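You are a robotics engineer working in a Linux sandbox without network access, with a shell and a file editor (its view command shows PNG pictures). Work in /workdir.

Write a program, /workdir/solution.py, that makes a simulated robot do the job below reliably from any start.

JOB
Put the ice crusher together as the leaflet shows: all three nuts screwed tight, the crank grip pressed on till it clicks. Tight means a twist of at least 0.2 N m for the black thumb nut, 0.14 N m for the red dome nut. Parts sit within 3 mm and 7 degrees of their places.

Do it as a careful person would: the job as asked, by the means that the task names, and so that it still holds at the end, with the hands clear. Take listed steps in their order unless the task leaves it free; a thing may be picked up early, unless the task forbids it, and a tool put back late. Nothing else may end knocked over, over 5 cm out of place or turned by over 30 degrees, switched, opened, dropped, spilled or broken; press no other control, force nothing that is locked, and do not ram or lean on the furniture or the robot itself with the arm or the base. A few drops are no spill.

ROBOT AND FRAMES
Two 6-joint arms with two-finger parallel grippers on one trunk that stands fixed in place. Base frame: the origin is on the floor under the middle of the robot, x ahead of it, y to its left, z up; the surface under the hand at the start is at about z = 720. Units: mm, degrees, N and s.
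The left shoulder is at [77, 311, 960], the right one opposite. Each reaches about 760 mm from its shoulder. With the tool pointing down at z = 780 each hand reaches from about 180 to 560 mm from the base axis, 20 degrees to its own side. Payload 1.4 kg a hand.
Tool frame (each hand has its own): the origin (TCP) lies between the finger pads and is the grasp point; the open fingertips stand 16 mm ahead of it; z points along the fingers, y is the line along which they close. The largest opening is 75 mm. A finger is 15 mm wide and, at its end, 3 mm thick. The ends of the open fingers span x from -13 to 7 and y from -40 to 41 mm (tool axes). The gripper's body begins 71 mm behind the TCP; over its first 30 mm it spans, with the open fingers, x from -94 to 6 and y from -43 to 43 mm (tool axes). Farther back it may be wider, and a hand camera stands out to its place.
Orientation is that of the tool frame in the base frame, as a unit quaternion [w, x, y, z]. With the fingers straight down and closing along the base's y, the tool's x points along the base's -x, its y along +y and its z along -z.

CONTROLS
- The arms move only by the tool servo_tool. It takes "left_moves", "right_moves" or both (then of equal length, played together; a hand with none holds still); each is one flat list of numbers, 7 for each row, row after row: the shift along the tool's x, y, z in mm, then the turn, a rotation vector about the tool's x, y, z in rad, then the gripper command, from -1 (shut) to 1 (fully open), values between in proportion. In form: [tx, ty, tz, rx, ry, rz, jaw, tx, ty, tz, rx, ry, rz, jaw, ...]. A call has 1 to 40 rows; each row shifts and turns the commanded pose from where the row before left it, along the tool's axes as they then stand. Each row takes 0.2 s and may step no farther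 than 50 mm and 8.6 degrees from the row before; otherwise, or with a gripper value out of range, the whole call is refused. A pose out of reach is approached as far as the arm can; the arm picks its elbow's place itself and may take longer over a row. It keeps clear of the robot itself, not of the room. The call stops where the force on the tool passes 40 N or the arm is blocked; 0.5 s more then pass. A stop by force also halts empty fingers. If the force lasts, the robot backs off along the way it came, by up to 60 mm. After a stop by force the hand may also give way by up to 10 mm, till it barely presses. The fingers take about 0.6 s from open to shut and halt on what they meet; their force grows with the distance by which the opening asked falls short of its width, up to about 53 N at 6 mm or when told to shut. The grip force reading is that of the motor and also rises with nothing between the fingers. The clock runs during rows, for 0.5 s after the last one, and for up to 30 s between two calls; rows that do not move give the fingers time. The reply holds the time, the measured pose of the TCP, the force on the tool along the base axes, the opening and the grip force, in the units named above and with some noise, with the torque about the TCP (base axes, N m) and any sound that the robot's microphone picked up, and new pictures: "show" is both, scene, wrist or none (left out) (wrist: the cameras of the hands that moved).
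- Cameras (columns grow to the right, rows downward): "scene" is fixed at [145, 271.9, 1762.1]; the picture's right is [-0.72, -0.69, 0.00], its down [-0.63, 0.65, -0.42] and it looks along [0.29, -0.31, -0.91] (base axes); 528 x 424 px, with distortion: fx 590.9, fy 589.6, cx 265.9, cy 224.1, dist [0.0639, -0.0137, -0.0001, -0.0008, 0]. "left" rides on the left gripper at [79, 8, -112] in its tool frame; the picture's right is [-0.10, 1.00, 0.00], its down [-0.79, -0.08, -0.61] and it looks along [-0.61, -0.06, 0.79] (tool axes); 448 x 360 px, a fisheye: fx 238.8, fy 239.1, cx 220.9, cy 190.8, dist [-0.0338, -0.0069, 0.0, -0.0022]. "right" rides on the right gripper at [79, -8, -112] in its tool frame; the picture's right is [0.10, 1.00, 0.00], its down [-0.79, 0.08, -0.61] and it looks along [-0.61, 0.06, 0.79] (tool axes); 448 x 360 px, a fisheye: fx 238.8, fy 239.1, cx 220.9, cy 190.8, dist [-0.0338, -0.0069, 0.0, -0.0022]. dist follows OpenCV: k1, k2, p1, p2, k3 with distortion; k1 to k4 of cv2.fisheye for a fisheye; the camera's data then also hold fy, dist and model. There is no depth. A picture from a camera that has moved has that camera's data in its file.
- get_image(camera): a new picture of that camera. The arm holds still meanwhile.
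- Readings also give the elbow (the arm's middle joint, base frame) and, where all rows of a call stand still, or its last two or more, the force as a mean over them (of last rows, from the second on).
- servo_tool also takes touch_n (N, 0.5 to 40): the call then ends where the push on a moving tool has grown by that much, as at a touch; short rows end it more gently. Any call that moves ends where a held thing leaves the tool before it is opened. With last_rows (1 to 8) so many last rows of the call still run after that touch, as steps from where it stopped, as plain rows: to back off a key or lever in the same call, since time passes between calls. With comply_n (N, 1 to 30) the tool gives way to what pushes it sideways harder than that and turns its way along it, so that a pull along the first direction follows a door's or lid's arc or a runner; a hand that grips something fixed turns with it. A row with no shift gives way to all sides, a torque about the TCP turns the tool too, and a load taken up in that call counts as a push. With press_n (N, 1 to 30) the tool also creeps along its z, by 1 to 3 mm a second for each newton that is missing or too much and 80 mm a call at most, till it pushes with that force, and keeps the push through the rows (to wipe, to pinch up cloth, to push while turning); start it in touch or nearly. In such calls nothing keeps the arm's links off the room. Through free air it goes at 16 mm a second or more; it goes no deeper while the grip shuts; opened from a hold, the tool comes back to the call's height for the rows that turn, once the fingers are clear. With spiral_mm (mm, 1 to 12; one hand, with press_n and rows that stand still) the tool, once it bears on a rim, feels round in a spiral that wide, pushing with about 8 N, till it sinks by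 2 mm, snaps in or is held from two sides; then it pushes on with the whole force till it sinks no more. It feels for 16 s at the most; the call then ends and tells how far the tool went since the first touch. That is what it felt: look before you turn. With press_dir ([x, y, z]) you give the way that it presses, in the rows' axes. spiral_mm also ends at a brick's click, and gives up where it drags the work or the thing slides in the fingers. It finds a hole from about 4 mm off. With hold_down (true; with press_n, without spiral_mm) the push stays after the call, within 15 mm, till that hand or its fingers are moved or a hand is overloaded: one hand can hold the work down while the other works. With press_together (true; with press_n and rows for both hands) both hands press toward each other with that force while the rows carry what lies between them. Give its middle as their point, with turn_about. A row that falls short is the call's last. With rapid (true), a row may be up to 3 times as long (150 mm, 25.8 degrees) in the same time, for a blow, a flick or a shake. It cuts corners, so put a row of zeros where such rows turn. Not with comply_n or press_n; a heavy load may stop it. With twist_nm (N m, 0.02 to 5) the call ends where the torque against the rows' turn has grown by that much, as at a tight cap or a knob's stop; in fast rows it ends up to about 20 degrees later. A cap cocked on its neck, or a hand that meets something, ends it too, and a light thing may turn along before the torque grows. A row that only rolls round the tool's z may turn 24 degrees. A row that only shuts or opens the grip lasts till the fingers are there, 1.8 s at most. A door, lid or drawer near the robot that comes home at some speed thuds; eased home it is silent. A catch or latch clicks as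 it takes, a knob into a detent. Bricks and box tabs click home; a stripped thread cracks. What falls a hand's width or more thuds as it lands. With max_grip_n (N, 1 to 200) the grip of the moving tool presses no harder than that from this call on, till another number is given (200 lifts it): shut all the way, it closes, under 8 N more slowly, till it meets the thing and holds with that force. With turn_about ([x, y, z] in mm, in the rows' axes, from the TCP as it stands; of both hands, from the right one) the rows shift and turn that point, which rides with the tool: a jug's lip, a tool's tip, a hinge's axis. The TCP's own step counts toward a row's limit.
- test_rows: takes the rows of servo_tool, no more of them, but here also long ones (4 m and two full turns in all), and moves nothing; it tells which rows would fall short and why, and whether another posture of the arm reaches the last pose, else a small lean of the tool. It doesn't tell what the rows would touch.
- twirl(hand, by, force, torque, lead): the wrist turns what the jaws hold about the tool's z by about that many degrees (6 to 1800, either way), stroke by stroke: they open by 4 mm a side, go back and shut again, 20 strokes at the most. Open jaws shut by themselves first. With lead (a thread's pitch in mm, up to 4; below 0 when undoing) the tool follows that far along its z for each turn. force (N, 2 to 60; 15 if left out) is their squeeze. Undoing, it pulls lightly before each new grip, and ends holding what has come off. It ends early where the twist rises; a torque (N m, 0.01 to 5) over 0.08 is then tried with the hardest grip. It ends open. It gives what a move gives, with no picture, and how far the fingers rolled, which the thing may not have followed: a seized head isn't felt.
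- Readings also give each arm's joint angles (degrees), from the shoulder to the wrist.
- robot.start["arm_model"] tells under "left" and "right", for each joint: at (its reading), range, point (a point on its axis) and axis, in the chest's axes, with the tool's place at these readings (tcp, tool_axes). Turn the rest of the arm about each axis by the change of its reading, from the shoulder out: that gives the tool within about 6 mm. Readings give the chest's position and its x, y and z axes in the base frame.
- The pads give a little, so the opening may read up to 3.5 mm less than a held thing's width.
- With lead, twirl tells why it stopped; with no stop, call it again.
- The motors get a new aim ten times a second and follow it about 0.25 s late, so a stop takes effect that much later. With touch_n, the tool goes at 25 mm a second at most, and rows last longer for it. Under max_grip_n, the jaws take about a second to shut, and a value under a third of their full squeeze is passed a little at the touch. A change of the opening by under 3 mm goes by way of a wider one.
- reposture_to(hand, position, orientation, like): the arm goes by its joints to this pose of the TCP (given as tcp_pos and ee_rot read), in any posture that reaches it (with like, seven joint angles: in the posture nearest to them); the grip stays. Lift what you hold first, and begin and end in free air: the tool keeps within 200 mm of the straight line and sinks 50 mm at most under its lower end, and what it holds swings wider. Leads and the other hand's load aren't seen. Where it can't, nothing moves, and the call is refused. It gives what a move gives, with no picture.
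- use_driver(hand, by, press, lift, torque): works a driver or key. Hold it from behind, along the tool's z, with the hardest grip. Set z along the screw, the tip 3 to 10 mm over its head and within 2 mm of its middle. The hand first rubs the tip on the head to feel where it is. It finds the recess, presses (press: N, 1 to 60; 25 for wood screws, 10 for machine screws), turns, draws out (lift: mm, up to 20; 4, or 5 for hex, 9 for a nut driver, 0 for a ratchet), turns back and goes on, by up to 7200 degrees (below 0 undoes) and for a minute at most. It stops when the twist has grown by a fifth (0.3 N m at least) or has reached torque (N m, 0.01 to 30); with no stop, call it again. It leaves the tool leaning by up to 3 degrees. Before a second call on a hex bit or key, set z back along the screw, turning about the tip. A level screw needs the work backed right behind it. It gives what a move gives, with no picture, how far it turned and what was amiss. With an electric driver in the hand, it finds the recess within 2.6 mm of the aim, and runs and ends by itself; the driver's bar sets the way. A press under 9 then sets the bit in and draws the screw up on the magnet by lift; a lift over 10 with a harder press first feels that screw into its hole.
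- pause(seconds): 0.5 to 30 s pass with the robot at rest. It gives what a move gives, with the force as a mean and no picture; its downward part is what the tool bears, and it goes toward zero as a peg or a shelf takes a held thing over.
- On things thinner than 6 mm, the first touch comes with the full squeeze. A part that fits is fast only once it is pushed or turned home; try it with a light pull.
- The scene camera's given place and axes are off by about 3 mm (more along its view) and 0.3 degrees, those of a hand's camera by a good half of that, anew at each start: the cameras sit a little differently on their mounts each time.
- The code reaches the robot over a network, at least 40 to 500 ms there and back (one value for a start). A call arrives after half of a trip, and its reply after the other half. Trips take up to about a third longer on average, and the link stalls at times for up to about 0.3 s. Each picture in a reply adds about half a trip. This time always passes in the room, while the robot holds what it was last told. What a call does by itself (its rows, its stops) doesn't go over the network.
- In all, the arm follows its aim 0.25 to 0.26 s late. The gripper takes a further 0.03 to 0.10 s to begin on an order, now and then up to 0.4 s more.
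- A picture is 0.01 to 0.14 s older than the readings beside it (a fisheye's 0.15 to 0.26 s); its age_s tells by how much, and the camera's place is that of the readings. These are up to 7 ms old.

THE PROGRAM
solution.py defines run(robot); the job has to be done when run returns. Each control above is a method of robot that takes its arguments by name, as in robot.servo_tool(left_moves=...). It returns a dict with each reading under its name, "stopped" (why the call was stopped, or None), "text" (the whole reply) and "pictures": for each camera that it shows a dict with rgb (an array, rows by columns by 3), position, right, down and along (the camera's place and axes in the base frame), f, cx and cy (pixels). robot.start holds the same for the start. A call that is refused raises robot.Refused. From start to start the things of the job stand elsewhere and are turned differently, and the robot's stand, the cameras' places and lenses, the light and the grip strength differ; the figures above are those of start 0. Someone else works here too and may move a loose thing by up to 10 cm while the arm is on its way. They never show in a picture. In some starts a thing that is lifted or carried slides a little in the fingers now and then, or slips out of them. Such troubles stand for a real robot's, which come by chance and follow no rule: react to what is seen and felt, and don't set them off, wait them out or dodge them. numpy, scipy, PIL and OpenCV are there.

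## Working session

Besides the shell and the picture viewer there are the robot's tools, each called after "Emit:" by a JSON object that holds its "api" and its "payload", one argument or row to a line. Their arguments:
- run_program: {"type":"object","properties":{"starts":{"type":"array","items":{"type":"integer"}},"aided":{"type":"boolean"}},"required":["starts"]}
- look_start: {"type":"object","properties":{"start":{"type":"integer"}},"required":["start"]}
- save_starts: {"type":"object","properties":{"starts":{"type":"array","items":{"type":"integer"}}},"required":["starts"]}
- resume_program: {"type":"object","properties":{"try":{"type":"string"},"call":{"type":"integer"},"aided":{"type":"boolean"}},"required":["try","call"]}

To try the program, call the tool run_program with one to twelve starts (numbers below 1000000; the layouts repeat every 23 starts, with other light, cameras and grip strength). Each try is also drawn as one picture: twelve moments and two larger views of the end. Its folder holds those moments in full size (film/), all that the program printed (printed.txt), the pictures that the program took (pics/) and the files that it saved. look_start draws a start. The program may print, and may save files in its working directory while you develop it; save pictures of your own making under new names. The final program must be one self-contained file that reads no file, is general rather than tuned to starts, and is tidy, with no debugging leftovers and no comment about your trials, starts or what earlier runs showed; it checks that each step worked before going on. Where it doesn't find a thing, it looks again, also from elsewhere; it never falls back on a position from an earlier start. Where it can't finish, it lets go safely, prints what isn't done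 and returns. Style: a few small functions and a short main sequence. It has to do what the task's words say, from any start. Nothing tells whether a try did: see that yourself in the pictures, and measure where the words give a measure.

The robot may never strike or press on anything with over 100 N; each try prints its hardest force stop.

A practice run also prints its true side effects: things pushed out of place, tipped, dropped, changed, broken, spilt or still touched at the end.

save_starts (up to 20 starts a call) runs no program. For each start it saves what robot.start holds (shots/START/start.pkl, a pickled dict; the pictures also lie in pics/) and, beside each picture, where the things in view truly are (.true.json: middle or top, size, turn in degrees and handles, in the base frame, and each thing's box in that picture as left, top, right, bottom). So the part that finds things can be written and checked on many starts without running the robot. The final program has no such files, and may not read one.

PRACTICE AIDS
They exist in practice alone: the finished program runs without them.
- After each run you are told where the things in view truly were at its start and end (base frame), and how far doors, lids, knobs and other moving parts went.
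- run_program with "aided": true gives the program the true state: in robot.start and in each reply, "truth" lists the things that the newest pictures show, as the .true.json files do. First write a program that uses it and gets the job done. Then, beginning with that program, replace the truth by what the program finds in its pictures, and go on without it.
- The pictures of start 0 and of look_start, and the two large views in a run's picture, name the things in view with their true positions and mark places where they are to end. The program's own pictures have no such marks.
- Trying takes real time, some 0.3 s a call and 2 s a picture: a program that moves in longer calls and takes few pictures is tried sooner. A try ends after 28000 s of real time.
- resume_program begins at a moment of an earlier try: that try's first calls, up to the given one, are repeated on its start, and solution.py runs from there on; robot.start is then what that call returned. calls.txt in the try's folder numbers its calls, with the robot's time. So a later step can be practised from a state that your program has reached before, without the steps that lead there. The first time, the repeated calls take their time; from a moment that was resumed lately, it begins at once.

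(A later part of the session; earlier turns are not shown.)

```bash
cd /workdir; cat src/90_main.py; cat src/40_arm.py
```

```text
# ---------------------------------------------------------------- the job

def drag(bench, stand, berth):
    """Pulls the stand over the board by one of its posts."""
    plan = choose(bench, stand, [berth])
    if not plan:
        raise Setback('no hand can pull the stand nearer')
    arm, pinch, _ = plan
    grasp(bench, arm, stand, pinch, 25)
    held = inv(stand.T) @ arm.hand.T
    arm.follow([arm.model.joints_for(T @ held) for T in glide(stand.T, berth, 5)], free=False)
    stand.put(flattened(arm.hand.T @ inv(held)), None, firmness(5, 5, .05, .05, .05, 8))
    let_go(arm, 30)
    glance(bench, arm, stand)


def flattened(T):
    return shift(*T[:2, 3], BOARD) @ spin(2, heading(T[:2, 0]))


def draw_near(bench, stand):
    """Brings a stand that is too far off within reach, after clearing its way."""
    for _ in range(3):
        if handy(bench, stand.T, 548):
            return
        berth, blocking = choose_berth(bench, stand)
        clear_away(bench, blocking, [moved(T, stand.solids[0].skin(15)) for T in glide(stand.T, berth, 20)])
        drag(bench, stand, berth)


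def prepare(bench):
    """Gets the stand ready, and fetches the parts out from behind it."""
    draw_near(bench, bench.part('stand'))
    for part in barred(bench):
        if choose_detour(bench, part, ()):
            relocate(bench, part)


def mount(bench, part, seat):
    """Takes a part to its seat and sets it on."""
    turns = (0, 180) if part.name in ('housing', 'hopper', 'crank') else TURNS
    arm, goal = fetch(bench, part, [pose(seat.T[:3, 3], bench.part('stand').T[:3, :3]) @ spin(2, a) for a in turns])
    seat.local = seat.local @ spin(2, heading((inv(seat.T) @ goal)[:2, 0]))
    fitting, arm.clicked = Fitting(bench, arm, seat), False
    view = fitting.approach()
    if part.name == 'crank':
        engage(fitting, view)
    else:
        fitting.enter()
        press(fitting) if part.name == 'grip' else fitting.lower()
    fitting.release(KINDS[part.name].release if part.name in TIGHT else 0)


def back_off(bench, arm):
    """Draws a hand up out of whatever it was doing; it keeps only what it really holds."""
    if arm.load and not holds(arm, arm.load):
        arm.load.put(arm.load.T)
        arm.load = None
    if arm.load:
        near = np.hypot(*(arm.load.T - bench.part('stand').T)[:2, 3]) < 100
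        top = max(moved(part.T, part.skin)[:, 2].max() for part in bench.known if not bench.holder(part))
        arm.go(raised(arm.hand.T, max((top if near else BOARD) + 15 - arm.load.T[2, 3], 5)), 8)
    elif Room(bench).gap(hand_hulls(arm, arm.width), arm.hand.T, 25) < 25:
        arm.open_to(min(75, arm.width + 14))
        arm.go(withdrawn(arm.hand.T, 50))
    arm.anchor()


def recheck(bench, part):
    """Looks at a loose part, and searches for it if it has gone."""
    if part in bench.known:
        with contextlib.suppress(Setback):
            arm, T = choose_view(bench, moved(part.T, part.middle), bench.arms, 0, (170, 240))
            bench.visit(arm, T)
            return glance(bench, arm, part)
    search(bench, part)


def recover(bench, part, seat):
    """Frees the hands after a setback, and finds out where the stand and the part now are."""
    for arm in bench.arms:
        bench.mishaps.append((arm.side, arm.q))
        back_off(bench, arm)
        if arm.load:
            put_aside(bench, arm)
    recheck(bench, bench.part('stand'))
    if not seated(part) and np.hypot(*(part.T - seat.T)[:2, 3]) < 25:
        thread = KINDS[part.name].release / 2 * (part.name in TIGHT)
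        with contextlib.suppress(Setback):
            check_seat(bench, None, part, seat, thread, thread + 2.2)
    if part.parent is None:
        recheck(bench, part)


def seated(part):
    return part.parent is not None and part.info is not LEANING


def install(bench, name, x):
    """Carries out one step of the leaflet, with fresh tries after setbacks."""
    seat = Body('seat', local=shift(x, 0, KINDS[name].seat), parent=bench.part(KINDS[name].base))
    part = min((part for part in bench.parts if part.name == name and part.parent is None),
               key=lambda part: np.linalg.norm(part.T - seat.T))
    bench.mishaps, bench.kept_free = [], []
    for attempt in range(7):
        try:
            if attempt or part not in bench.known:
                recover(bench, part, seat)
            if name == 'cup':
                prepare(bench)
            if not seated(part):
                mount(bench, part, seat)
            if name in TIGHT:
                Screwing(bench, part, seat).run()
            return
        except Setback as trouble:
            print(f'Setback: {trouble}.')
    raise Setback(f'the {name} could not be fitted')


def stand_clear(bench):
    """Lays down what a hand still holds and takes both hands away."""
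    for arm in bench.arms:
        with contextlib.suppress(Setback, bench.robot.Refused):
            back_off(bench, arm)
            if arm.load:
                put_aside(bench, arm)
        with contextlib.suppress(Setback, bench.robot.Refused):
            bench.park(arm)


def run(robot):
    bench, steps = Bench(robot), list(STEPS)
    try:
        survey(bench)
        while steps:
            install(bench, *steps[0])
            steps.pop(0)
        print('The ice crusher is put together.')
    except (Setback, robot.Refused) as trouble:
        print(f'Stopped: {trouble}. Not done: {", ".join(name for name, _ in steps)}.')
    stand_clear(bench)
# ---------------------------------------------------------------- the arms

LOWEST, HIGHEST = np.array([-130, -80, 28, -82, -80, -110.]), np.array([130, 112, 168, 83, 80, 110.])
JERK = np.array([.25, .3, .45, .3, .3, .3])          # the least that a stuck joint moves when it breaks loose
STIFF = np.array([1.4, 1.4, 1.4, .175, .175, .175])  # N m for each degree by which a joint trails its command
FOREARM, ELBOW_BEND = np.hypot(60, 245), np.arctan2(60, 245)


def forward(q):
    """The tool's pose in the shoulder's frame."""
    return (spin(2, q[0]) @ shift(20) @ spin(1, q[1]) @ shift(z=264) @ spin(1, q[2]) @ shift(-60, 0, 245)
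            @ spin(1, q[3]) @ shift(z=74) @ spin(0, -q[4]) @ spin(2, q[5]) @ shift(44, 0, 166.35))


def backward(T):
    """The joint angles for a pose in the shoulder's frame; the elbow is straight if it is too far."""
    wrist = moved(T, np.array([-44, 0, -166.35]))
    M = spin(2, -heading(wrist)) @ T
    lean = np.arctan2(M[0, 2], M[2, 2]) % (2 * np.pi)
    r, z = np.hypot(*wrist[:2]) - 20 - 74 * np.sin(lean), wrist[2] - 74 * np.cos(lean)
    bend = np.arccos(np.clip((r * r + z * z - 264 ** 2 - FOREARM ** 2) / (2 * 264 * FOREARM), -1, 1))
    upper = np.arctan2(r, z) - np.arctan2(FOREARM * np.sin(bend), 264 + FOREARM * np.cos(bend))
    return np.array([heading(wrist) * DEG, upper, bend + ELBOW_BEND, lean - upper - bend - ELBOW_BEND,
                     np.arcsin(np.clip(M[1, 2], -1, 1)), np.arctan2(M[1, 0], M[1, 1])]) / DEG


def leeway(q):
    """How far the joints are from their limits."""
    return min((q - LOWEST).min(), (HIGHEST - q).min())


def levers(q):
    """How the tool's position changes with each joint (mm a degree)."""
    return (np.array([forward(q + d)[:3, 3] for d in .1 * np.eye(6)]) - forward(q)[:3, 3]).T / .1


def strain(q):
    """How far each joint's command must lead for the hand to lift with 1 N."""
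    return levers(q)[2] / (1000 * DEG) / STIFF


def aimed(yaw, pitch):
    """A tool that points down, with its fingers swung ahead by the pitch, toward the heading yaw."""
    return spin(2, yaw) @ spin(1, 180 - pitch)


class Kinematics:
    """Links an arm's readings to its true pose, and learns their errors from the pictures (a Kalman filter).

    The errors: offsets of the joints, of the shoulder and of the tool, and a rest that fades as the arm moves on.
    """
    REST = np.array([1.5, 1.5, 1.5, .3, .3, .3])

    def __init__(self, sign):
        self.shoulder, self.error = shift(60, 300 * sign, 960), np.zeros(24)
        self.last = np.array([0, 35, 90, 45, 0, 0.])
        self.spread = np.diag(np.r_[1, 1, 1, 3, 2.5, 1.5, [12] * 3, [.7] * 3, [1.5] * 3, [.5] * 3, self.REST] ** 2)
        self.learn(self.last, self.shoulder @ forward(self.last), firmness(7, 7, 7, 99, 99, 99))

    def pose_at(self, q, error=None):
        e = self.error if error is None else error
        return self.shoulder @ from_twist(e[6:12]) @ forward(q + e[:6]) @ from_twist(e[12:18] + e[18:])

    def joints_for(self, T):
        return backward(self.ends[0] @ T @ self.ends[1]) - self.error[:6]

    def slopes(self, q):
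        back = inv(self.pose_at(q))
        return np.array([to_twist(back @ self.pose_at(q, self.error + d)) for d in .01 * np.eye(24)]).T / .01

    def expect(self, q):
        """The true pose to expect at these joints, and how firmly."""
        keep = np.r_[np.ones(18), np.full(6, np.exp(-np.linalg.norm(q - self.last) / 30 - .1))]
        self.error, self.last = self.error * keep, q
        self.spread = self.spread * np.outer(keep, keep) + np.diag((1 - keep ** 2) * np.tile(self.REST, 4) ** 2)
        J = self.slopes(q)
        return self.pose_at(q), np.linalg.inv(J @ self.spread @ J.T)

    def learn(self, q, T, gained):
        """Takes in the best guess of the true pose at these joints, and the information that a picture added."""
        J = self.slopes(q)
        cross = self.spread @ J.T
        for _ in range(2):
            self.error = self.error + cross @ np.linalg.solve(J @ cross, to_twist(inv(self.pose_at(q)) @ T))
        self.spread = self.spread - cross @ np.linalg.solve(np.eye(6) + gained @ J @ cross, gained) @ cross.T
        self.ends = inv(self.shoulder @ from_twist(self.error[6:12])), inv(from_twist(self.error[12:18] + self.error[18:]))


class Arm:
    """One arm with its gripper and camera; its moves make up for the joints' friction."""

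    def __init__(self, robot, side):
        self.robot, self.side, self.sign = robot, side, 1 if side == 'left' else -1
        self.model, self.jaw, self.load, self.clicked = Kinematics(self.sign), 1, None, False
        self.hand, self.hulls = Body('hand'), hand_body(self.sign)
        self.palm = Body('palm', [box('hand', (-94, 8), (-70, 70), (-100, -63))], parent=self.hand, gap=30)
        self.fingers = [Body('finger', finger(s), parent=self.hand, gap=30) for s in SIDES]
        self.friction, self.sag = np.array([.3, 1.15, .78, .75, .63, .45]), np.zeros(6)
        self.read(robot.start)
        mount = inv(self.model.shoulder @ forward(self.q)) @ camera_pose(robot.start['pictures'][side])
        self.camera = Body('camera', local=mount, parent=self.hand, info=firmness(2.5, 2.5, 2.5, .01, .01, .01))
        self.command = self.q

    def read(self, reply):
        """Takes in a reply's readings; the tool's position makes the rounded joint angles finer."""
        j, mirror = reply[self.side + '_joint angles'], -self.sign
        q = np.array([mirror * j[0], j[1], j[3], j[4], mirror * (90 - j[5]), mirror * j[6]])
        J, gap = levers(q), reply[self.side + '_tcp_pos'] - (self.model.shoulder @ forward(q))[:3, 3]
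        self.q = q + J.T @ np.linalg.solve(J @ J.T + 8 * np.eye(3), gap)
        self.reply, self.width, self.twist = reply, reply[self.side + '_width'], reply[self.side + '_moment'][2]
        self.clicked |= any(sound in reply['text'].partition('heard')[2] for sound in ('snap', 'click'))
        self.hand.put(self.model.pose_at(self.q))
        for s, body in zip(SIDES, self.fingers):
            body.local = shift(y=s * self.width / 2)

    def rows(self, commands):
        """The rows that take the commanded pose through these joint angles."""
        rows, here = [], forward(self.command)
        for there in map(forward, commands):
            step = to_twist(inv(here) @ there)
            count = int(max(np.linalg.norm(step[:3]) / 49, np.linalg.norm(step[3:]) / 8.5)) + 1
            for k in range(count):
                back = from_twist(step * -k / count)[:3, :3]
                rows.append([*back @ step[:3] / count, *step[3:] * DEG / count, self.jaw])
            here = there
        return np.array(rows)

    def send(self, commands, **options):
        """Plays joint commands; tells whether they ran to their end."""
        rows = self.rows(commands)
        for k in range(0, len(rows), 40):
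            self.read(self.robot.servo_tool(**{self.side + '_moves': rows[k:k + 40].ravel().tolist()}, **options))
            if self.reply['stopped'] or 'out of reach' in self.reply['text']:
                self.command = self.q
                if self.load and 'left the tool' in self.reply['text']:
                    raise Setback(f'the {self.load.name} has slipped out')
                return False
        self.command = commands[-1]
        return True

    def neutral(self, q):
        """The command that holds the joints at q with friction to spare on both sides."""
        return q + self.sag + (KINDS[self.load.name].weight * strain(q) if self.load else 0)

    def follow(self, path, rest=2, free=True, **options):
        """Moves through joint angles, one row each, with the command ahead of each joint by its friction."""
        commands, way, at, start = [], np.zeros(6), self.q, self.q
        for q in path:
            moves = abs(q - at) > .08
            way, at = np.where(moves, np.sign(q - at), way), np.where(moves, q, at)
            commands.append(self.neutral(at) + way * self.friction)
        done = self.send(commands + commands[-1:] * rest, **options)
        if done and free:
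            short = np.clip(at - self.q, -.8, .8) * (way != 0)
            short = np.where(abs(self.q - start) > .15, short, way * np.maximum(abs(short) - JERK, 0))
            self.sag = np.clip(.95 * self.sag + .25 * short, -.7, .7)
            self.friction = np.clip(self.friction + .2 * way * short, .15, 1.8)
        return done

    def line(self, T, pace):
        """Joint angles along the straight way to a pose, so many mm a row."""
        here = self.hand.T
        step = to_twist(inv(here) @ T)
        count = int(max(np.linalg.norm(step[:3]) / pace, np.linalg.norm(step[3:]) / 7)) + 1
        return [self.model.joints_for(here @ from_twist(step * k / count)) for k in range(1, count + 1)]

    def go(self, T, pace=12, within=np.inf, **options):
        """Moves straight to a pose, and corrects till the tool is within so many mm of it."""
        done = self.follow(self.line(T, pace), **options)
        for _ in range(3):
            if done and np.linalg.norm((inv(T) @ self.hand.T)[:3, 3]) > within:
                goal = self.model.joints_for(T)
                done = self.follow([np.where(abs(goal - self.q) > .6 * JERK, goal, self.q)])
        return done

    def nudge(self, points, by):
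        """Shifts points of the hand sideways by the wrist alone, which spares them the jerks of the big joints."""
        joints, step = [3, 4, 5][:len(points) + 1], np.zeros(6)
        own = moved(inv(self.hand.T), points)
        J = np.array([(moved(self.model.pose_at(self.q + d), own) - points)[:, :2].ravel() for d in .1 * np.eye(6)]).T / .1
        step[joints] = np.linalg.lstsq(J[:, joints], by[:, :2].ravel(), rcond=None)[0].clip(-3, 3)
        step *= abs(step) > .11
        run_up = -.5 * np.sign(step) * (abs(step) < JERK)
        self.follow(self.q + np.vstack([run_up] * 3 * int(run_up.any()) + [np.linspace(run_up, step, 5)[1:]]))

    def shoulder_step(self, up):
        return np.array([0, up / levers(self.q)[2, 1], 0, 0, 0, 0])

    def hoist(self, up):
        """Lifts the hand by the shoulder alone."""
        self.follow(self.q + np.linspace(0, 1, 4)[1:, None] * self.shoulder_step(up), free=False)

    def lean(self, drop, push, swing=np.zeros((4, 6))):
        """Sinks by the shoulder alone by so many mm and then pushes down, while the wrist swings by these angles."""
        spring = strain(self.q)
        lead = np.clip(-push * spring, -.7 * self.friction, .7 * self.friction)
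        lead[1] = self.friction[1] - push * spring[1]
        start, step = self.neutral(self.q), self.shoulder_step(-drop) + lead
        self.send([*(start + np.linspace(0, 1, 4)[1:, None] * step), *(start + step + swing)])

    def bear(self, push):
        """Pushes straight down on what the hand touches."""
        goal = self.neutral(self.q) - push * strain(self.q) + [0, self.friction[1] * (push > 0), 0, 0, 0, 0]
        self.send([*np.linspace(self.command, goal, 5)[1:], goal, goal])

    def anchor(self):
        """Gives the command afresh, since a stop or many rows leave it a little unknown."""
        command = self.neutral(self.q)
        T = self.model.shoulder @ forward(command)
        turn = np.roll(Rotation.from_matrix(T[:3, :3]).as_quat(), 1)
        with contextlib.suppress(self.robot.Refused):
            self.read(self.robot.reposture_to(hand=self.side, position=T[:3, 3].tolist(), orientation=turn.tolist()))
            self.command = command

    def set_jaw(self, width):
        """The fingers go to this opening during the next move."""
        self.jaw = float(np.clip(width / 37.5 - 1, -1, 1))

    def open_to(self, width, force=200):
        self.set_jaw(width)
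        self.send([self.command], max_grip_n=force)
```

```bash
cd /workdir; cat src/00_head.py src/20_parts.py src/50_bench.py; cat dev/tr.py dev/harness.py
```

```text
"""Puts the ice crusher together in the leaflet's order.

The motors' readings are some degrees off, so every pose that matters is measured: models of the parts are
fitted to the edges in the pictures, together with the cameras' own poses.  Units: mm, degrees, N.
"""
import collections
import contextlib
import copy
import itertools

import cv2
import numpy as np
from scipy import ndimage
from scipy.spatial import ConvexHull, cKDTree
from scipy.spatial.transform import Rotation

DEG = np.pi / 180
UP = np.array([0., 0., 1.])


class Setback(Exception):
    """A step did not work out."""


# ---------------------------------------------------------------- poses (4 x 4 matrices)

def pose(position=(0, 0, 0), turn=np.eye(3)):
    T = np.eye(4)
    T[:3, :3], T[:3, 3] = turn, position
    return T


def shift(x=0., y=0., z=0.):
    return pose((x, y, z))


def spin(axis, degrees):
    """A turn about axis 0, 1 or 2."""
    T, (i, j) = np.eye(4), ((1, 2), (2, 0), (0, 1))[axis]
    T[i, i] = T[j, j] = np.cos(degrees * DEG)
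    T[j, i] = np.sin(degrees * DEG)
    T[i, j] = -T[j, i]
    return T


def inv(T):
    return pose(-T[:3, :3].T @ T[:3, 3], T[:3, :3].T)


def moved(T, points):
    return points @ T[:3, :3].T + T[:3, 3]


def from_twist(v):
    """The pose of a shift (mm) and a rotation vector (degrees)."""
    return pose(v[:3], cv2.Rodrigues(np.asarray(v[3:], float) * DEG)[0])


def to_twist(T):
    return np.r_[T[:3, 3], Rotation.from_matrix(T[:3, :3]).as_rotvec() / DEG]


def adjoint(T):
    """Takes a small twist from the frame T to the frame in which T is given."""
    return np.block([[T[:3, :3], np.cross(T[:3, 3], T[:3, :3].T).T * DEG], [np.zeros((3, 3)), T[:3, :3]]])


def unit(v):
    return v / (np.linalg.norm(v, axis=-1, keepdims=True) + 1e-12)


def tilt_of(T):
    return np.arccos(np.clip(T[2, 2], -1, 1)) / DEG


def heading(v):
    return np.arctan2(v[1], v[0]) / DEG


def wrap(degrees, period=360):
    return (degrees + period / 2) % period - period / 2


def firmness(*sigmas):
    """The information matrix of six standard deviations."""
    return np.diag(1 / np.array(sigmas, float) ** 2)


# ---------------------------------------------------------------- the parts, each with its foot at the origin

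TABLE, BOARD = 720, 729                 # heights
STUD, PIN = 78.2, 62.4                  # from the shaft to a stud and to the crank's pin
SIDES = (-1, 1)


def hole(radius, top, at=(0, 0)):
    return tube('hole', 0, radius, top - 1, top + .05, at)


def bore(radius, top=1):
    """A hole that shows from below too."""
    return tube('hole', 0, radius, -.05, top + .05)


def wings(look, low, high):
    return [solid for s in SIDES for solid in (box(look, (32 * s, 91.3 * s), (-12, 12), (low, high)),
                                               hole(3.3, high, (s * STUD, 0)))]


def post(x):
    return [tube('steel', 0, 9, 13, 111.7, (x, 0)), tube('steel', 0, 2.8, 111.7, 133, (x, 0)),
            tube('thread', 0, 2.8, 133, 146.5, (x, 0))]


SHAPES = {
    'board': [box('mat', (-298, 298), (-147.5, 147.5), (0, 9))],
    'stand': [box('red', (-99.3, 99.3), (-59.3, 59.3), (0, 14.5)), tube('black', 27, 29.5, 14.5, 21.6),
              *post(-STUD), *post(STUD)],
    'cup': [Lathe('steel', [(0, 0), (25, 0), (28.9, 68.3), (25.7, 68.3), (22, 3), (0, 3)]), hole(22, 3)],
    'housing': [tube('red', 29.8, 34.1, 0, 33.8), tube('red', 0, 10, 0, 6), box('red', (-31, 31), (-4, 4), (0, 5.5)),
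                tube('steel', 0, 4, 6, 116), tube('thread', 0, 3, 116, 125.5), *wings('red', 22, 33.8)],
    'bush': [tube('brass', 0, 10, 0, 11.7), bore(4, 11.7)],
    'ring': [tube('steel', 23.3, 29.4, 0, 39)],
    'rotor': [Lathe('dull', [(0, 0), (16, 0), (16, 20), (9.5, 27), (9.6, 86), (0, 86)]), tube('steel', 0, 9.6, 86, 87.5),
              tube('steel', 0, 7.3, 87.5, 97.7), bore(4.1, 97.7)],
    'hopper': [Lathe('white', [(30.3, 0), (34, 0), (34, 11.2), (42.7, 35.4), (42.7, 49.5), (39, 49.5), (39, 35.4),
                               (30.3, 11.2), (30.3, 0)]), *wings('white', 0, 11.2)],
    'lid': [Lathe('blue', [(0, 0), (38, 0), (38, 4.7), (44, 4.7), (44, 8.6), (16.8, 8.6), (16.8, 23.7), (0, 23.7)]),
            hole(10.3, 23.7)],
    'crank': [tube('steel', 0, 12.4, 0, 9.8), prism('hole', 6, 13.8, (8.8, 9.85), phase=30),
              box('steel', (10, 70.8), (-5.7, 5.7), (2, 8.2)), tube('steel', 0, 2.6, 8.2, 22, (PIN, 0))],
    'nut': [tube('black', 0, 7.4, 0, 4), tube('black', 0, 12.5, 4, 14.6), bore(3.1, 14.6)],
    'dome': [Lathe('red', [(0, 0), (12.2, 0), (12.2, 14.8), (8.1, 18.3), (0, 20)]), bore(3.1)],
    'grip': [Lathe('black', [(0, 0), (7.4, 0), (7.4, 11), (11.1, 19.3), (11.1, 31), (6, 33.3), (0, 33.8)])],
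}

# weight; the pinch's width, its distance from the axis and heights for the fingertips; the part beneath and the seat's
# height on it; and heights over that seat at which the part first touches, clears all and is let go.
Kind = collections.namedtuple('Kind', 'weight width aside tips base seat entry clear release')
KINDS = {
    'stand': Kind(0, 18, 0, (45, 70), None, 0, 0, 0, 0),
    'cup': Kind(1.3, 57, 0, (48,), 'stand', 16, 5.6, 8, 0),
    'housing': Kind(2.9, 8, 0, (62, 78), 'stand', 90, 34.5, 35, 0),
    'bush': Kind(.3, 20, 0, (1.5,), 'housing', 6, 120, 120, 52),
    'ring': Kind(2.7, 59, 0, (26,), 'housing', 3.5, 30.5, 122, 12),
    'rotor': Kind(2.6, 19, 0, (42, 58), 'housing', 18, 108, 108, 0),
    'hopper': Kind(.8, 4, 41, (38,), 'stand', 124, 22.5, 92, 0),
    'nut': Kind(.2, 25, 0, (2.5,), 'stand', 135.5, 11.3, 12, 6),
    'lid': Kind(.5, 33.5, 0, (11,), 'rotor', 60, 22.8, 48, 0),
    'crank': Kind(.6, 24.8, 0, (1,), 'rotor', 88, 9.7, 20, 0),
    'dome': Kind(.2, 24.4, 0, (2.5,), 'housing', 116.5, 9.3, 10, 6.3),
    'grip': Kind(.1, 22, 0, (16,), 'crank', 10.5, 11.3, 12, 0),
}

# The leaflet's order, with each seat's place along the part beneath.
STEPS = (('cup', 0), ('housing', 0), ('bush', 0), ('ring', 0), ('rotor', 0), ('hopper', 0), ('nut', -STUD), ('nut', STUD),
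         ('lid', 0), ('crank', 0), ('dome', 0), ('grip', PIN))


def finger(s):
    """The three convex pieces of a finger whose pad lies at y = 0."""
    tip = [(6.8, 0, 13.7), (6.8, 2.3, 13.7), (.4, 0, 15.8), (.4, 2.3, 15.8), (-8, 0, 12)]
    waist = [(-28.7, .4, -14), (-28.7, 2.4, -14), (6.8, 0, -12.8), (6.8, 7.2, -12.8)]
    knee = [(-44, 1.8, -31), (-44, 6, -31), (-44, 1.8, -70), (-44, 24.3, -70), (-44, 20, -51.6)]
    front = [(8.7, 21, -51.6), (8.7, 24.3, -70), (8.7, 2, -70)]
    heel = [(-94, 2, -57), (-94, 2, -70), (-94, 20, -70), (-94, 20, -60)]
    return [Hull('hand', np.array(c) * [1, s, 1]) for c in (tip + waist, waist + knee + front, knee + heel)]


def hand_body(s):
    """Palm, motors and camera of the left (1) or right (-1) hand."""
    camera = [(x, 8 * s + y, z) for y in (-12, 12) for x, z in ((70, -119), (88, -105), (102, -123), (84, -138))]
    return [box('hand', (-96, 8), (-46, 46), (-86, -63)), prism('hand', 8, 64, (-170, -86), (-44, 0)),
            box('hand', (-14, 85), (8 * s - 5, 8 * s + 5), (-138, -124)), Hull('hand', camera)]


# ---------------------------------------------------------------- what stands on the table

FLAT, LEANING = firmness(2, 2, .05, .05, .05, 2), firmness(2, 2, 2, 4, 4, 3)
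IN_HAND, SEATED = firmness(1.5, 1.5, 1.5, .6, .6, 3), firmness(.6, .6, .3, .3, .3, 2)
SWIVELS = firmness(.3, .3, .3, .3, .3, 6)


def hand_hulls(arm, width):
    """The hand's convex pieces, each with its offset."""
    hulls = [(hull, np.zeros(3)) for hull in arm.hulls]
    return hulls + [(hull, np.array([0, s * width / 2, 0])) for s, f in zip(SIDES, arm.fingers) for hull in f.solids]


def along(stops, pace):
    """Joint angles along a broken line, at most so many degrees apart."""
    return np.vstack([np.linspace(a, b, int(abs((b - a) * [1.2, 1.2, 1.2, 1, 1, .8]).max() / pace) + 2)[1:]
                      for a, b in zip(stops, stops[1:])])


def track(view, part):
    """Measures a held part. Little of it shows, so the grip counts for much, unless the part has slid between the pads."""
    belief, firm, finds = part.belief, part.info, []
    for info in (firm, adjoint(belief).T @ firmness(4, .6, 4, 1, 7, 1) @ adjoint(belief)):
        part.put(belief, part.parent, info)
        sweep([view], part, [part])
        gained = fit([view], [part], [part], (4, 2) if info is firm else (6, 4, 2))
        step = np.linalg.solve(gained + 10 * info, (gained + info) @ to_twist(inv(belief) @ part.local))
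        finds.append((support([view], part), belief @ from_twist(step)))
    (stayed, near), (slid, far) = finds
    part.put(far if slid > stayed + .08 else belief, part.parent, firm)
    part.local = far if slid > stayed + .08 else near


class Room:
    """The obstacles, as points, and how far a hand stays from them."""

    def __init__(self, bench, without=None):
        bodies = [b for b in bench.known + bench.furniture if without not in b.chain() and not bench.holder(b)]
        self.ground, self.points = bench.ground, np.vstack([moved(b.T, b.skin) for b in bodies])
        self.few = thinned(self.points, 9)
        self.tree = cKDTree(self.few)

    def limb_gap(self, T, q):
        """The least distance between anything and the wrist or forearm behind a hand at T."""
        wrist = T @ shift(-44, 0, -166.35) @ spin(2, -q[5])
        bent = wrist @ spin(0, q[4])
        forearm = bent @ shift(z=-74) @ spin(1, -q[3])
        steps = np.arange(0, -220, -30)[:, None]
        cores = np.vstack([moved(wrist, steps[:3] * [1, 0, 0]), moved(bent, steps[1:3] * UP), moved(forearm, steps * UP)])
        return self.tree.query(cores)[0].min() - 42

    def gap(self, hulls, T, limit, rough=False):
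        """The least distance, up to a limit, between anything and these pieces of a hand at T."""
        corners = moved(T, np.vstack([hull.corners + offset for hull, offset in hulls]))
        points = self.few if rough else self.points
        points = points[points[:, 2] > corners[:, 2].min() - limit]
        points = moved(inv(T), points[((points > corners.min(0) - limit) & (points < corners.max(0) + limit)).all(1)])
        return min(limit, (corners[:, 2] - self.ground(corners, 4)).min() + 3,
                   *(hull.distance(points - offset).min(initial=limit) for hull, offset in hulls))


class Bench:
    """The robot and all that it knows of the table."""

    def __init__(self, robot):
        self.robot, self.arms = robot, [Arm(robot, side) for side in ('left', 'right')]
        self.board, self.random = Body('board', SHAPES['board'], gap=50), np.random.default_rng(0)
        self.parts = [Body(name, SHAPES[name]) for name in ['stand'] + [name for name, _ in STEPS]]
        leaflet = Hull('paper', [(x, y, z) for x in (-215, 305) for y, z in ((235, 0), (370, 270), (420, 270), (420, 0))])
        self.kept_free, self.mishaps = [], []
        self.chest = Body('chest', [box('hand', (0, 162), (-440, 440), (800, 856))], gap=12)
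        self.furniture = [self.chest, Body('leaflet', [leaflet], parent=self.board, gap=12)]

    @property
    def known(self):
        """The parts whose whereabouts are known; a lost one has no prior."""
        return [part for part in self.parts if self.holder(part) or part.chain()[-1].info is not None]

    def part(self, name):
        return next(part for part in self.parts if part.name == name)

    def holder(self, body):
        return next((arm for arm in self.arms if arm.hand in body.chain()), None)

    def ground(self, points, margin=0):
        x, y, _ = abs(moved(inv(self.board.T), points)).T
        return np.where((x < 299 + margin) & (y < 149 + margin), BOARD, TABLE)

    def lay(self, part, T, eye=None):
        """Notes that a part lies loose at about this pose; it is slid along the line of sight till it has support."""
        for _ in range(2):
            skin = moved(T, part.skin)
            ray = UP if eye is None else unit(eye - skin.mean(0))
            T = shift(*ray * (self.ground(skin) - skin[:, 2]).max() / ray[2]) @ T
        on_edge = np.ptp(self.ground(skin, 3) + self.ground(skin, -3)) > 0 and part.name != 'stand'
        if tilt_of(T) < 35 and not on_edge:
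            part.put(shift(*T[:2, 3], self.ground(skin).max()) @ spin(2, heading(T[:2, 0])), None, FLAT)
        else:
            part.put(T, None, LEANING)

    def shoot(self, arm):
        picture = self.robot.get_image(camera=arm.side)['pictures'][arm.side]
        expected, firm = arm.model.expect(arm.q)
        arm.hand.put(expected, None, firm)
        return View(picture, arm.camera, [self.board, *self.known, *arm.fingers, arm.palm])

    def look(self, arm, *subjects):
        """Takes a picture; measures the hand's pose from the things around it, and the subjects' poses too."""
        view, things = self.shoot(arm), [self.board] + [b for b in self.known if not self.holder(b)]
        subjects = [b for b in subjects if b in things]
        marks = [b for b in things if not set(b.chain()) & set(subjects)]
        sweep([view], arm.hand, marks)
        fit([view], [arm.hand], marks, (6, 3))
        for body in subjects:
            if body.info is not SEATED:
                sweep([view], body, [b for b in things if body in b.chain()])
        gained = fit([view], [arm.hand, *subjects], things, (4, 2))
        arm.model.learn(arm.q, arm.hand.local, gained[:6, :6] / 4)
        if arm.load:
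            track(view, arm.load)
        return view

    def route(self, arm, goal):
        """Joint angles along a way to the goal that keeps clear of everything."""
        room, hulls = Room(self), hand_hulls(arm, max(arm.width, 37.5 * (arm.jaw + 1)))
        if arm.load:
            hulls.append((Hull('hand', moved(arm.load.local, arm.load.skin[::5])), np.zeros(3)))

        def gap(q):
            T = arm.model.pose_at(q)
            return min(room.gap(hulls, T, 25, True), room.limb_gap(T, q))

        def free(q):
            return gap(q) >= min(margin, *(least - 2 + 1.5 * abs(q - end).max() for end, least in ends))

        ends = [(q, gap(q)) for q in (arm.q, goal)]
        for attempt in range(900):
            size, margin = min(attempt / 40, 1) ** .5 + attempt / 900, np.interp(attempt, (100, 700), (25, 9))
            lift = self.random.uniform([-12, -40, -20, -25, -15, -30], [12, -5, 30, 25, 15, 30], (2, 6)) * size
            vias = np.array([arm.q, goal]) + lift * self.random.uniform(.3, 1.2, (2, 1))
            stops = [arm.q, *(vias.clip(LOWEST + 4, HIGHEST - 4) if attempt else []), goal]
            if all(map(free, self.random.permutation(along(stops, 2)))):
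                return along(stops, 6)
        raise Setback(f'no free way for the {arm.side} hand')

    def travel(self, arm, T):
        goal = arm.model.joints_for(T)
        done = arm.follow(self.route(arm, goal), rest=3)
        trouble = arm.reply['stopped']
        arm.anchor()
        if trouble or not done and abs(arm.q - goal).max() > 3:
            raise Setback(trouble or f'the {arm.side} arm fell short')

    def park(self, arm):
        T = shift(250, 470 * arm.sign, 1000) @ aimed(35 * arm.sign, 0)
        if np.linalg.norm(arm.hand.T[:3, 3] - T[:3, 3]) > 40:
            self.travel(arm, T)

    def visit(self, arm, T):
        """Takes a hand to a pose, with the other one out of its way."""
        self.park(self.arms[arm is self.arms[0]])
        self.travel(arm, T)


"""wraps the program's functions with terse logging"""
from harness import *
import functools
def truth_for(b,p):
    for e in b.robot.log[::-1]:
        if e['call']=='get_image':
            c=moved(p.T,np.array([31.5*(p.name=='crank'),0,MID[p.name]])); ts=[t for t in e['rep'].get('truth') or [] if NAMES.get(t['name'])==p.name]
            if not ts: return None,None
            t=min(ts,key=lambda t:np.linalg.norm(t['centre']-c)); return t,c-t['centre']
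def f1(v): return '['+' '.join('%.1f'%x for x in np.ravel(v))+']'
def wrap_(owner,name,before=None,after=None):
    f=getattr(owner,name)
    @functools.wraps(f)
    def g(*a,**k):
        if before: before(*a,**k)
        r=f(*a,**k)
        if after: after(r,*a,**k)
        return r
    setattr(owner,name,g)
def now(b): return 'c%d t%.0f'%(b.robot.n,max(a.reply['time_s'] for a in b.arms))
def after_look(v,b,arm,*subs):
    who=sys._getframe(2).f_code.co_name
    if who=='watch': who=sys._getframe(3).f_code.co_name+'<'+sys._getframe(4).f_code.co_name
    s='  look %s %s %s'%(now(b),who,arm.side[0])
    if subs:
        p=subs[-1]; t,e=truth_for(b,p); ray=unit(p.T[:3,3]-v.camera.T[:3,3])
        s+=' %s sup %.2f d%s'%(p.name,support([v],p),f1(to_twist(inv(p.belief)@p.local)))
        if t: s+=' err%s tilt %d/%.0f'%(f1(e),t['tilt'],tilt_of(p.T))+(' yaw %.0f'%wrap(heading(p.T[:2,0])-t['yaw'],180) if p.name in('housing','hopper','crank') else '')
        if len(subs)>1: st=b.part('stand'); s+=' st %.2f'%support([v],*[x for x in b.parts if st in x.chain()]); t,e=truth_for(b,st); s+=f1(e[:2]) if t else ''
    print(s)
    b.robot.log[-1]['state']=dict(n=b.robot.n,who=who,cam=v.camera.T,hand=arm.hand.T,width=arm.width,side=arm.side,board=b.board.T,parts=[(p.name,p.T,bool(b.holder(p))) for p in b.known],sub=b.known.index(subs[-1]) if subs and subs[-1] in b.known else None)
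wrap_(S.Bench,'look',None,after_look)
def after_send(r,arm,*a,**k):
    x=[l[:110] for l in extra(arm.reply) if 'mean force' not in l and 'stops so far' not in l and 'torque grew' not in l]
    if x: print('  !',sys._getframe(2).f_code.co_name,'c%d'%arm.robot.n,*x)
wrap_(S.Arm,'send',None,after_send)
wrap_(S,'take',lambda b,arm,p,G: print(' take',p.name,now(b),arm.side,'pitch %.0f'%(180-tilt_of(G)),'at',f1(p.T[:3,3]),'q',arm.model.joints_for(p.T@G).round()),lambda r,b,arm,p,G: print('  width',arm.width))
wrap_(S.Fitting,'approach',None,lambda r,f: print('  q',f.arm.q.round()))
def after_lean(r,arm,drop,push,swing=None):
    f=sys._getframe(2).f_locals.get('self')
    if isinstance(f,S.Fitting): m=f.misses(); print('   %s %s rise %.1f'%('zig' if swing is not None else 'lean',f1(m[:,:2]),f.rise()-f.kind.entry))
wrap_(S.Arm,'lean',None,after_lean)
wrap_(S.Fitting,'touch',None,lambda r,f: print('   touch',f1(f.misses()[:,:2])))
wrap_(S.Fitting,'lower',None,lambda r,f: print('   lowered %.1f'%f.rise()))
def after_bear(r,arm,push):
    f=sys._getframe(2).f_locals.get('fitting')
    if f: print('   bear',push,f1(f.misses()),'F',arm.force if hasattr(arm,'force') else arm.reply[arm.side+'_contact_force'])
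wrap_(S.Arm,'bear',None,after_bear)
wrap_(S.Screwing,'reach',lambda s: print('  screw',s.arm.side,'pitch %.0f'%(180-tilt_of(s.pinch)),s.first,s.last))
wrap_(S.Screwing,'stroke',None,lambda r,s: print('   stroke',r,'M %.2f w %.1f'%(s.arm.twist,s.arm.width)))
def after_wring(r,s): print('   wring',r,now(s.bench),[e['rep'][s.arm.side+'_moment'][2] for e in s.bench.robot.log[-14:] if e['call']=='servo_tool'])
wrap_(S.Screwing,'wring',None,after_wring)
def before_install(b,name,x):
    k=list(STEPS).index((name,x)); print('==',k,name,now(b),'cpu %.0f'%time.process_time()); b.results=None; checkpoint(b,k); b.robot.save()
wrap_(S,'install',before_install)
def all_truth(b):
    out={}
    for e in b.robot.log:
        for t in e['rep'].get('truth') or []:
            if t['name'] in NAMES: out.setdefault(NAMES[t['name']],[]).append(t)
    return out
def after_detect(r,b,views,p):
    if sys._getframe(2).f_code.co_name=='survey' and r: return
    print(' detect',p.name,r,now(b),f1(p.T[:3,3]),'tilt %.0f'%tilt_of(p.T),'best %.2f'%max([f.support for f in b.results]+[0]))
wrap_(S,'detect',None,after_detect)
def after_survey(r,b):
    T=all_truth(b); s=' survey '+now(b)
    for p in b.parts:
        c=moved(p.T,np.array([31.5*(p.name=='crank'),0,MID[p.name]])); t=min(T.get(p.name,[])[::-1],key=lambda t:np.linalg.norm(t['centre']-c),default=None)
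        s+=' %s %s'%(p.name,'LOST' if p not in b.known else '?' if not t else '%.0f'%np.linalg.norm(t['centre']-c)+(' (tilt %.0f/%.0f)'%(t['tilt'],tilt_of(p.T)))*bool(t['tilt']>3 or tilt_of(p.T)>3))
    print(s)
wrap_(S,'survey',None,after_survey)
wrap_(S,'set_down',lambda b,arm,T: print(' set_down',arm.load.name,now(b),f1(T[:3,3]),'pitch %.0f'%(180-tilt_of(T))))
wrap_(S,'drag',lambda b,st,berth: print(' drag',now(b),f1(st.T[:2,3]),'%.0f'%heading(st.T[:2,0]),'to',f1(berth[:2,3]),'%.0f'%heading(berth[:2,0])))
wrap_(S,'search',lambda b,p: print(' search',p.name,now(b)))
def whole(robot):
    robot=begin(robot)
    try: S.run(robot)
    except Exception:
        import traceback; traceback.print_exc(file=sys.stdout); raise
    finally: robot.save()
def onward(robot,run,k,call,upto=12):
    robot=begin(robot,call); b=restore(robot,run,k)
    try:
        for step in STEPS[k:upto]: S.install(b,*step)
        print('done')
    except Setback as e: print('Stopped',e)
    except Exception:
        import traceback; traceback.print_exc(file=sys.stdout); raise
    finally: robot.save()
    S.stand_clear(b); robot.save()
def after_shoot(v,b,arm): b.robot.log[-1]['shot']=dict(q=arm.q,hand=arm.hand.T,info=arm.hand.info,mount=arm.camera.local,width=arm.width,side=arm.side)
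wrap_(S.Bench,'shoot',None,after_shoot)
def port(old,robot):
    """a new Bench from an old checkpoint"""
    st=robot.start; robot.start=pickle.load(open('/workdir/shots/23/start.pkl','rb')); b=S.Bench(robot); robot.start=st; b.board.put(old.board.T,None,S.FLAT); m={}
    for a,o in zip(b.arms,old.arms): a.model=o.model; a.camera.local=o.camera.local; a.friction=o.friction; a.command=o.command; a.jaw=o.jaw; a.read(robot.start); m[o.hand]=a.hand
    for p in old.parts: m[p]=Body(p.name,SHAPES[p.name]); b.parts.append(m[p])
    for p in old.parts:
        if p.parent is None: m[p].put(p.T,None,S.FLAT)
        elif p.parent.name=='hand': m[p].put(p.local,m[p.parent],S.IN_HAND); b.holder(m[p]).load=m[p]
    for p in old.parts:
        if p.parent is not None and p.parent.name=='stand':
            k=S.KINDS[p.name]; base=b.part(k.base); L=inv(base.T)@b.part('stand').T@p.belief; m[p].put(shift(L[0,3]*(p.name=='nut'),0,k.seat)@spin(2,heading(L[:2,0])),base,S.SEATED)
    return b
import sys, pickle, time, json, os
sys.path.insert(0,'/workdir/dev')
from load import *
S=load(); globals().update({k:v for k,v in S.__dict__.items() if not k.startswith('__')})
class Logged:
    def __init__(s,robot): s.r=robot; s.log=[]; s.start=robot.start; s.Refused=robot.Refused; s.n=0
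    def __getattr__(s,name):
        f=getattr(s.r,name)
        def g(**kw):
            t=time.time(); rep=f(**kw); s.n+=1; lean=dict(rep)
            if name=='get_image': lean['pictures']={c:{k:v for k,v in p.items() if k!='rgb'} for c,p in rep['pictures'].items()}; lean['text']=''
            s.log.append(dict(call=name,n=s.n,kw={k:v for k,v in kw.items() if 'moves' not in k},rep=lean,real=time.time()-t)); return rep
        return g
    def save(s): pickle.dump(s.log,open('log.pkl','wb'))
def extra(rep):
    skip = ('tcp_pos', 'ee_rot', 'contact_force', 'moment', 'width', 'grip_force', 'joint angles', 'elbow', 'chest', 'joints allow', 'time_s', 'truth')
    return [l for l in rep['text'].split('\n') if not any(k in l.split(':')[0] for k in skip)]
import viz
NAMES={'crusher stand':'stand','steel catch cup':'cup','red mill housing':'housing','brass bush':'bush','toothed ring':'ring','toothed rotor':'rotor','white hopper':'hopper','blue hopper lid':'lid','crank arm':'crank','black thumb nut':'nut','red dome nut':'dome','black crank grip':'grip','crusher parts board':'board'}
MID=dict(stand=73.5,cup=34,housing=63,bush=6,ring=19.5,rotor=49,hopper=25,lid=12,crank=11,nut=7.5,dome=10,grip=17,board=4.5)
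def truth_of(n):
    out=[]
    for k in range(n%23,40,23):
        for c in ('scene','left','right'):
            for t in json.load(open(f'/workdir/shots/{k}/pics/000_{c}.true.json'))['things']:
                if t['name'] in NAMES and not any(o['name']==t['name'] and np.allclose(o['centre'],t['centre'],atol=3) for o in out): out.append(t)
    return out
def true_pose(t):
    g=NAMES[t['name']]; return shift(*t['centre'])@spin(2,t['yaw'])@shift(-31.5*(g=='crank'),0,-MID[g])
def from_truth(bench,n=0):
    for t in truth_of(n):
        g=NAMES[t['name']]; T=true_pose(t); T[2,3]=720 if abs(T[2,3]-720)<2 else 729 if abs(T[2,3]-729)<2 else T[2,3]
        if g=='crank' and n==0: T=pickle.load(open('/workdir/tmp/hands0.pkl','rb'))['crank']
        if g=='board': bench.board.put(T,None,FLAT)
        else: next(p for p in bench.parts if p.name==g and p.info is None).put(T,None,FLAT)
def part(bench,name,k=0): return [p for p in bench.parts if p.name==name][k]
def checkpoint(bench,name,**more):
    r=bench.robot
    for o in [bench]+bench.arms: o.robot=None
    pickle.dump((bench,more),open(f'ck_{name}.pkl','wb'))
    for o in [bench]+bench.arms: o.robot=r
def restore(robot,run,name):
    bench,more=pickle.load(open(f'/workdir/runs/{run}/ck_{name}.pkl','rb'))
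    for p in bench.parts:
        for k in ('SEATED','FLAT','LEANING','SWIVELS','IN_HAND'):
            if p.info is not None and np.array_equal(p.info,getattr(S,k)): p.info=getattr(S,k)
    for o in [bench]+bench.arms: o.robot=robot
    bench.more=more
    return bench
def snap(view,name,bodies=None):
    os.makedirs('ov',exist_ok=True); cv2.imwrite(f'ov/{name}.png',viz.draw(S,view,bodies,2,text=name))
def begin(robot,n=0):
    import builtins; f=open('dev.txt','w',1); sys.stdout=f; r=Logged(robot); r.n=n; return r
def tell(a,tag):
    print('%-10s t %.1f'%(tag,a.reply['time_s']),'p',a.hand.T[:3,3].round(1),'lead',(a.command-a.q).round(1),'F',a.force,'w',a.width,a.reply[a.side+'_grip_force'],a.reply['stopped'] or '',*extra(a.reply))
def truth_rel(rep,*names):
    T=rep.get('truth') or []
    for t in T:
        if NAMES.get(t['name']) in names: print('   truth',NAMES[t['name']],t['centre'],'yaw',t['yaw'],'tilt',t['tilt'],t['foot_top_z'])
```

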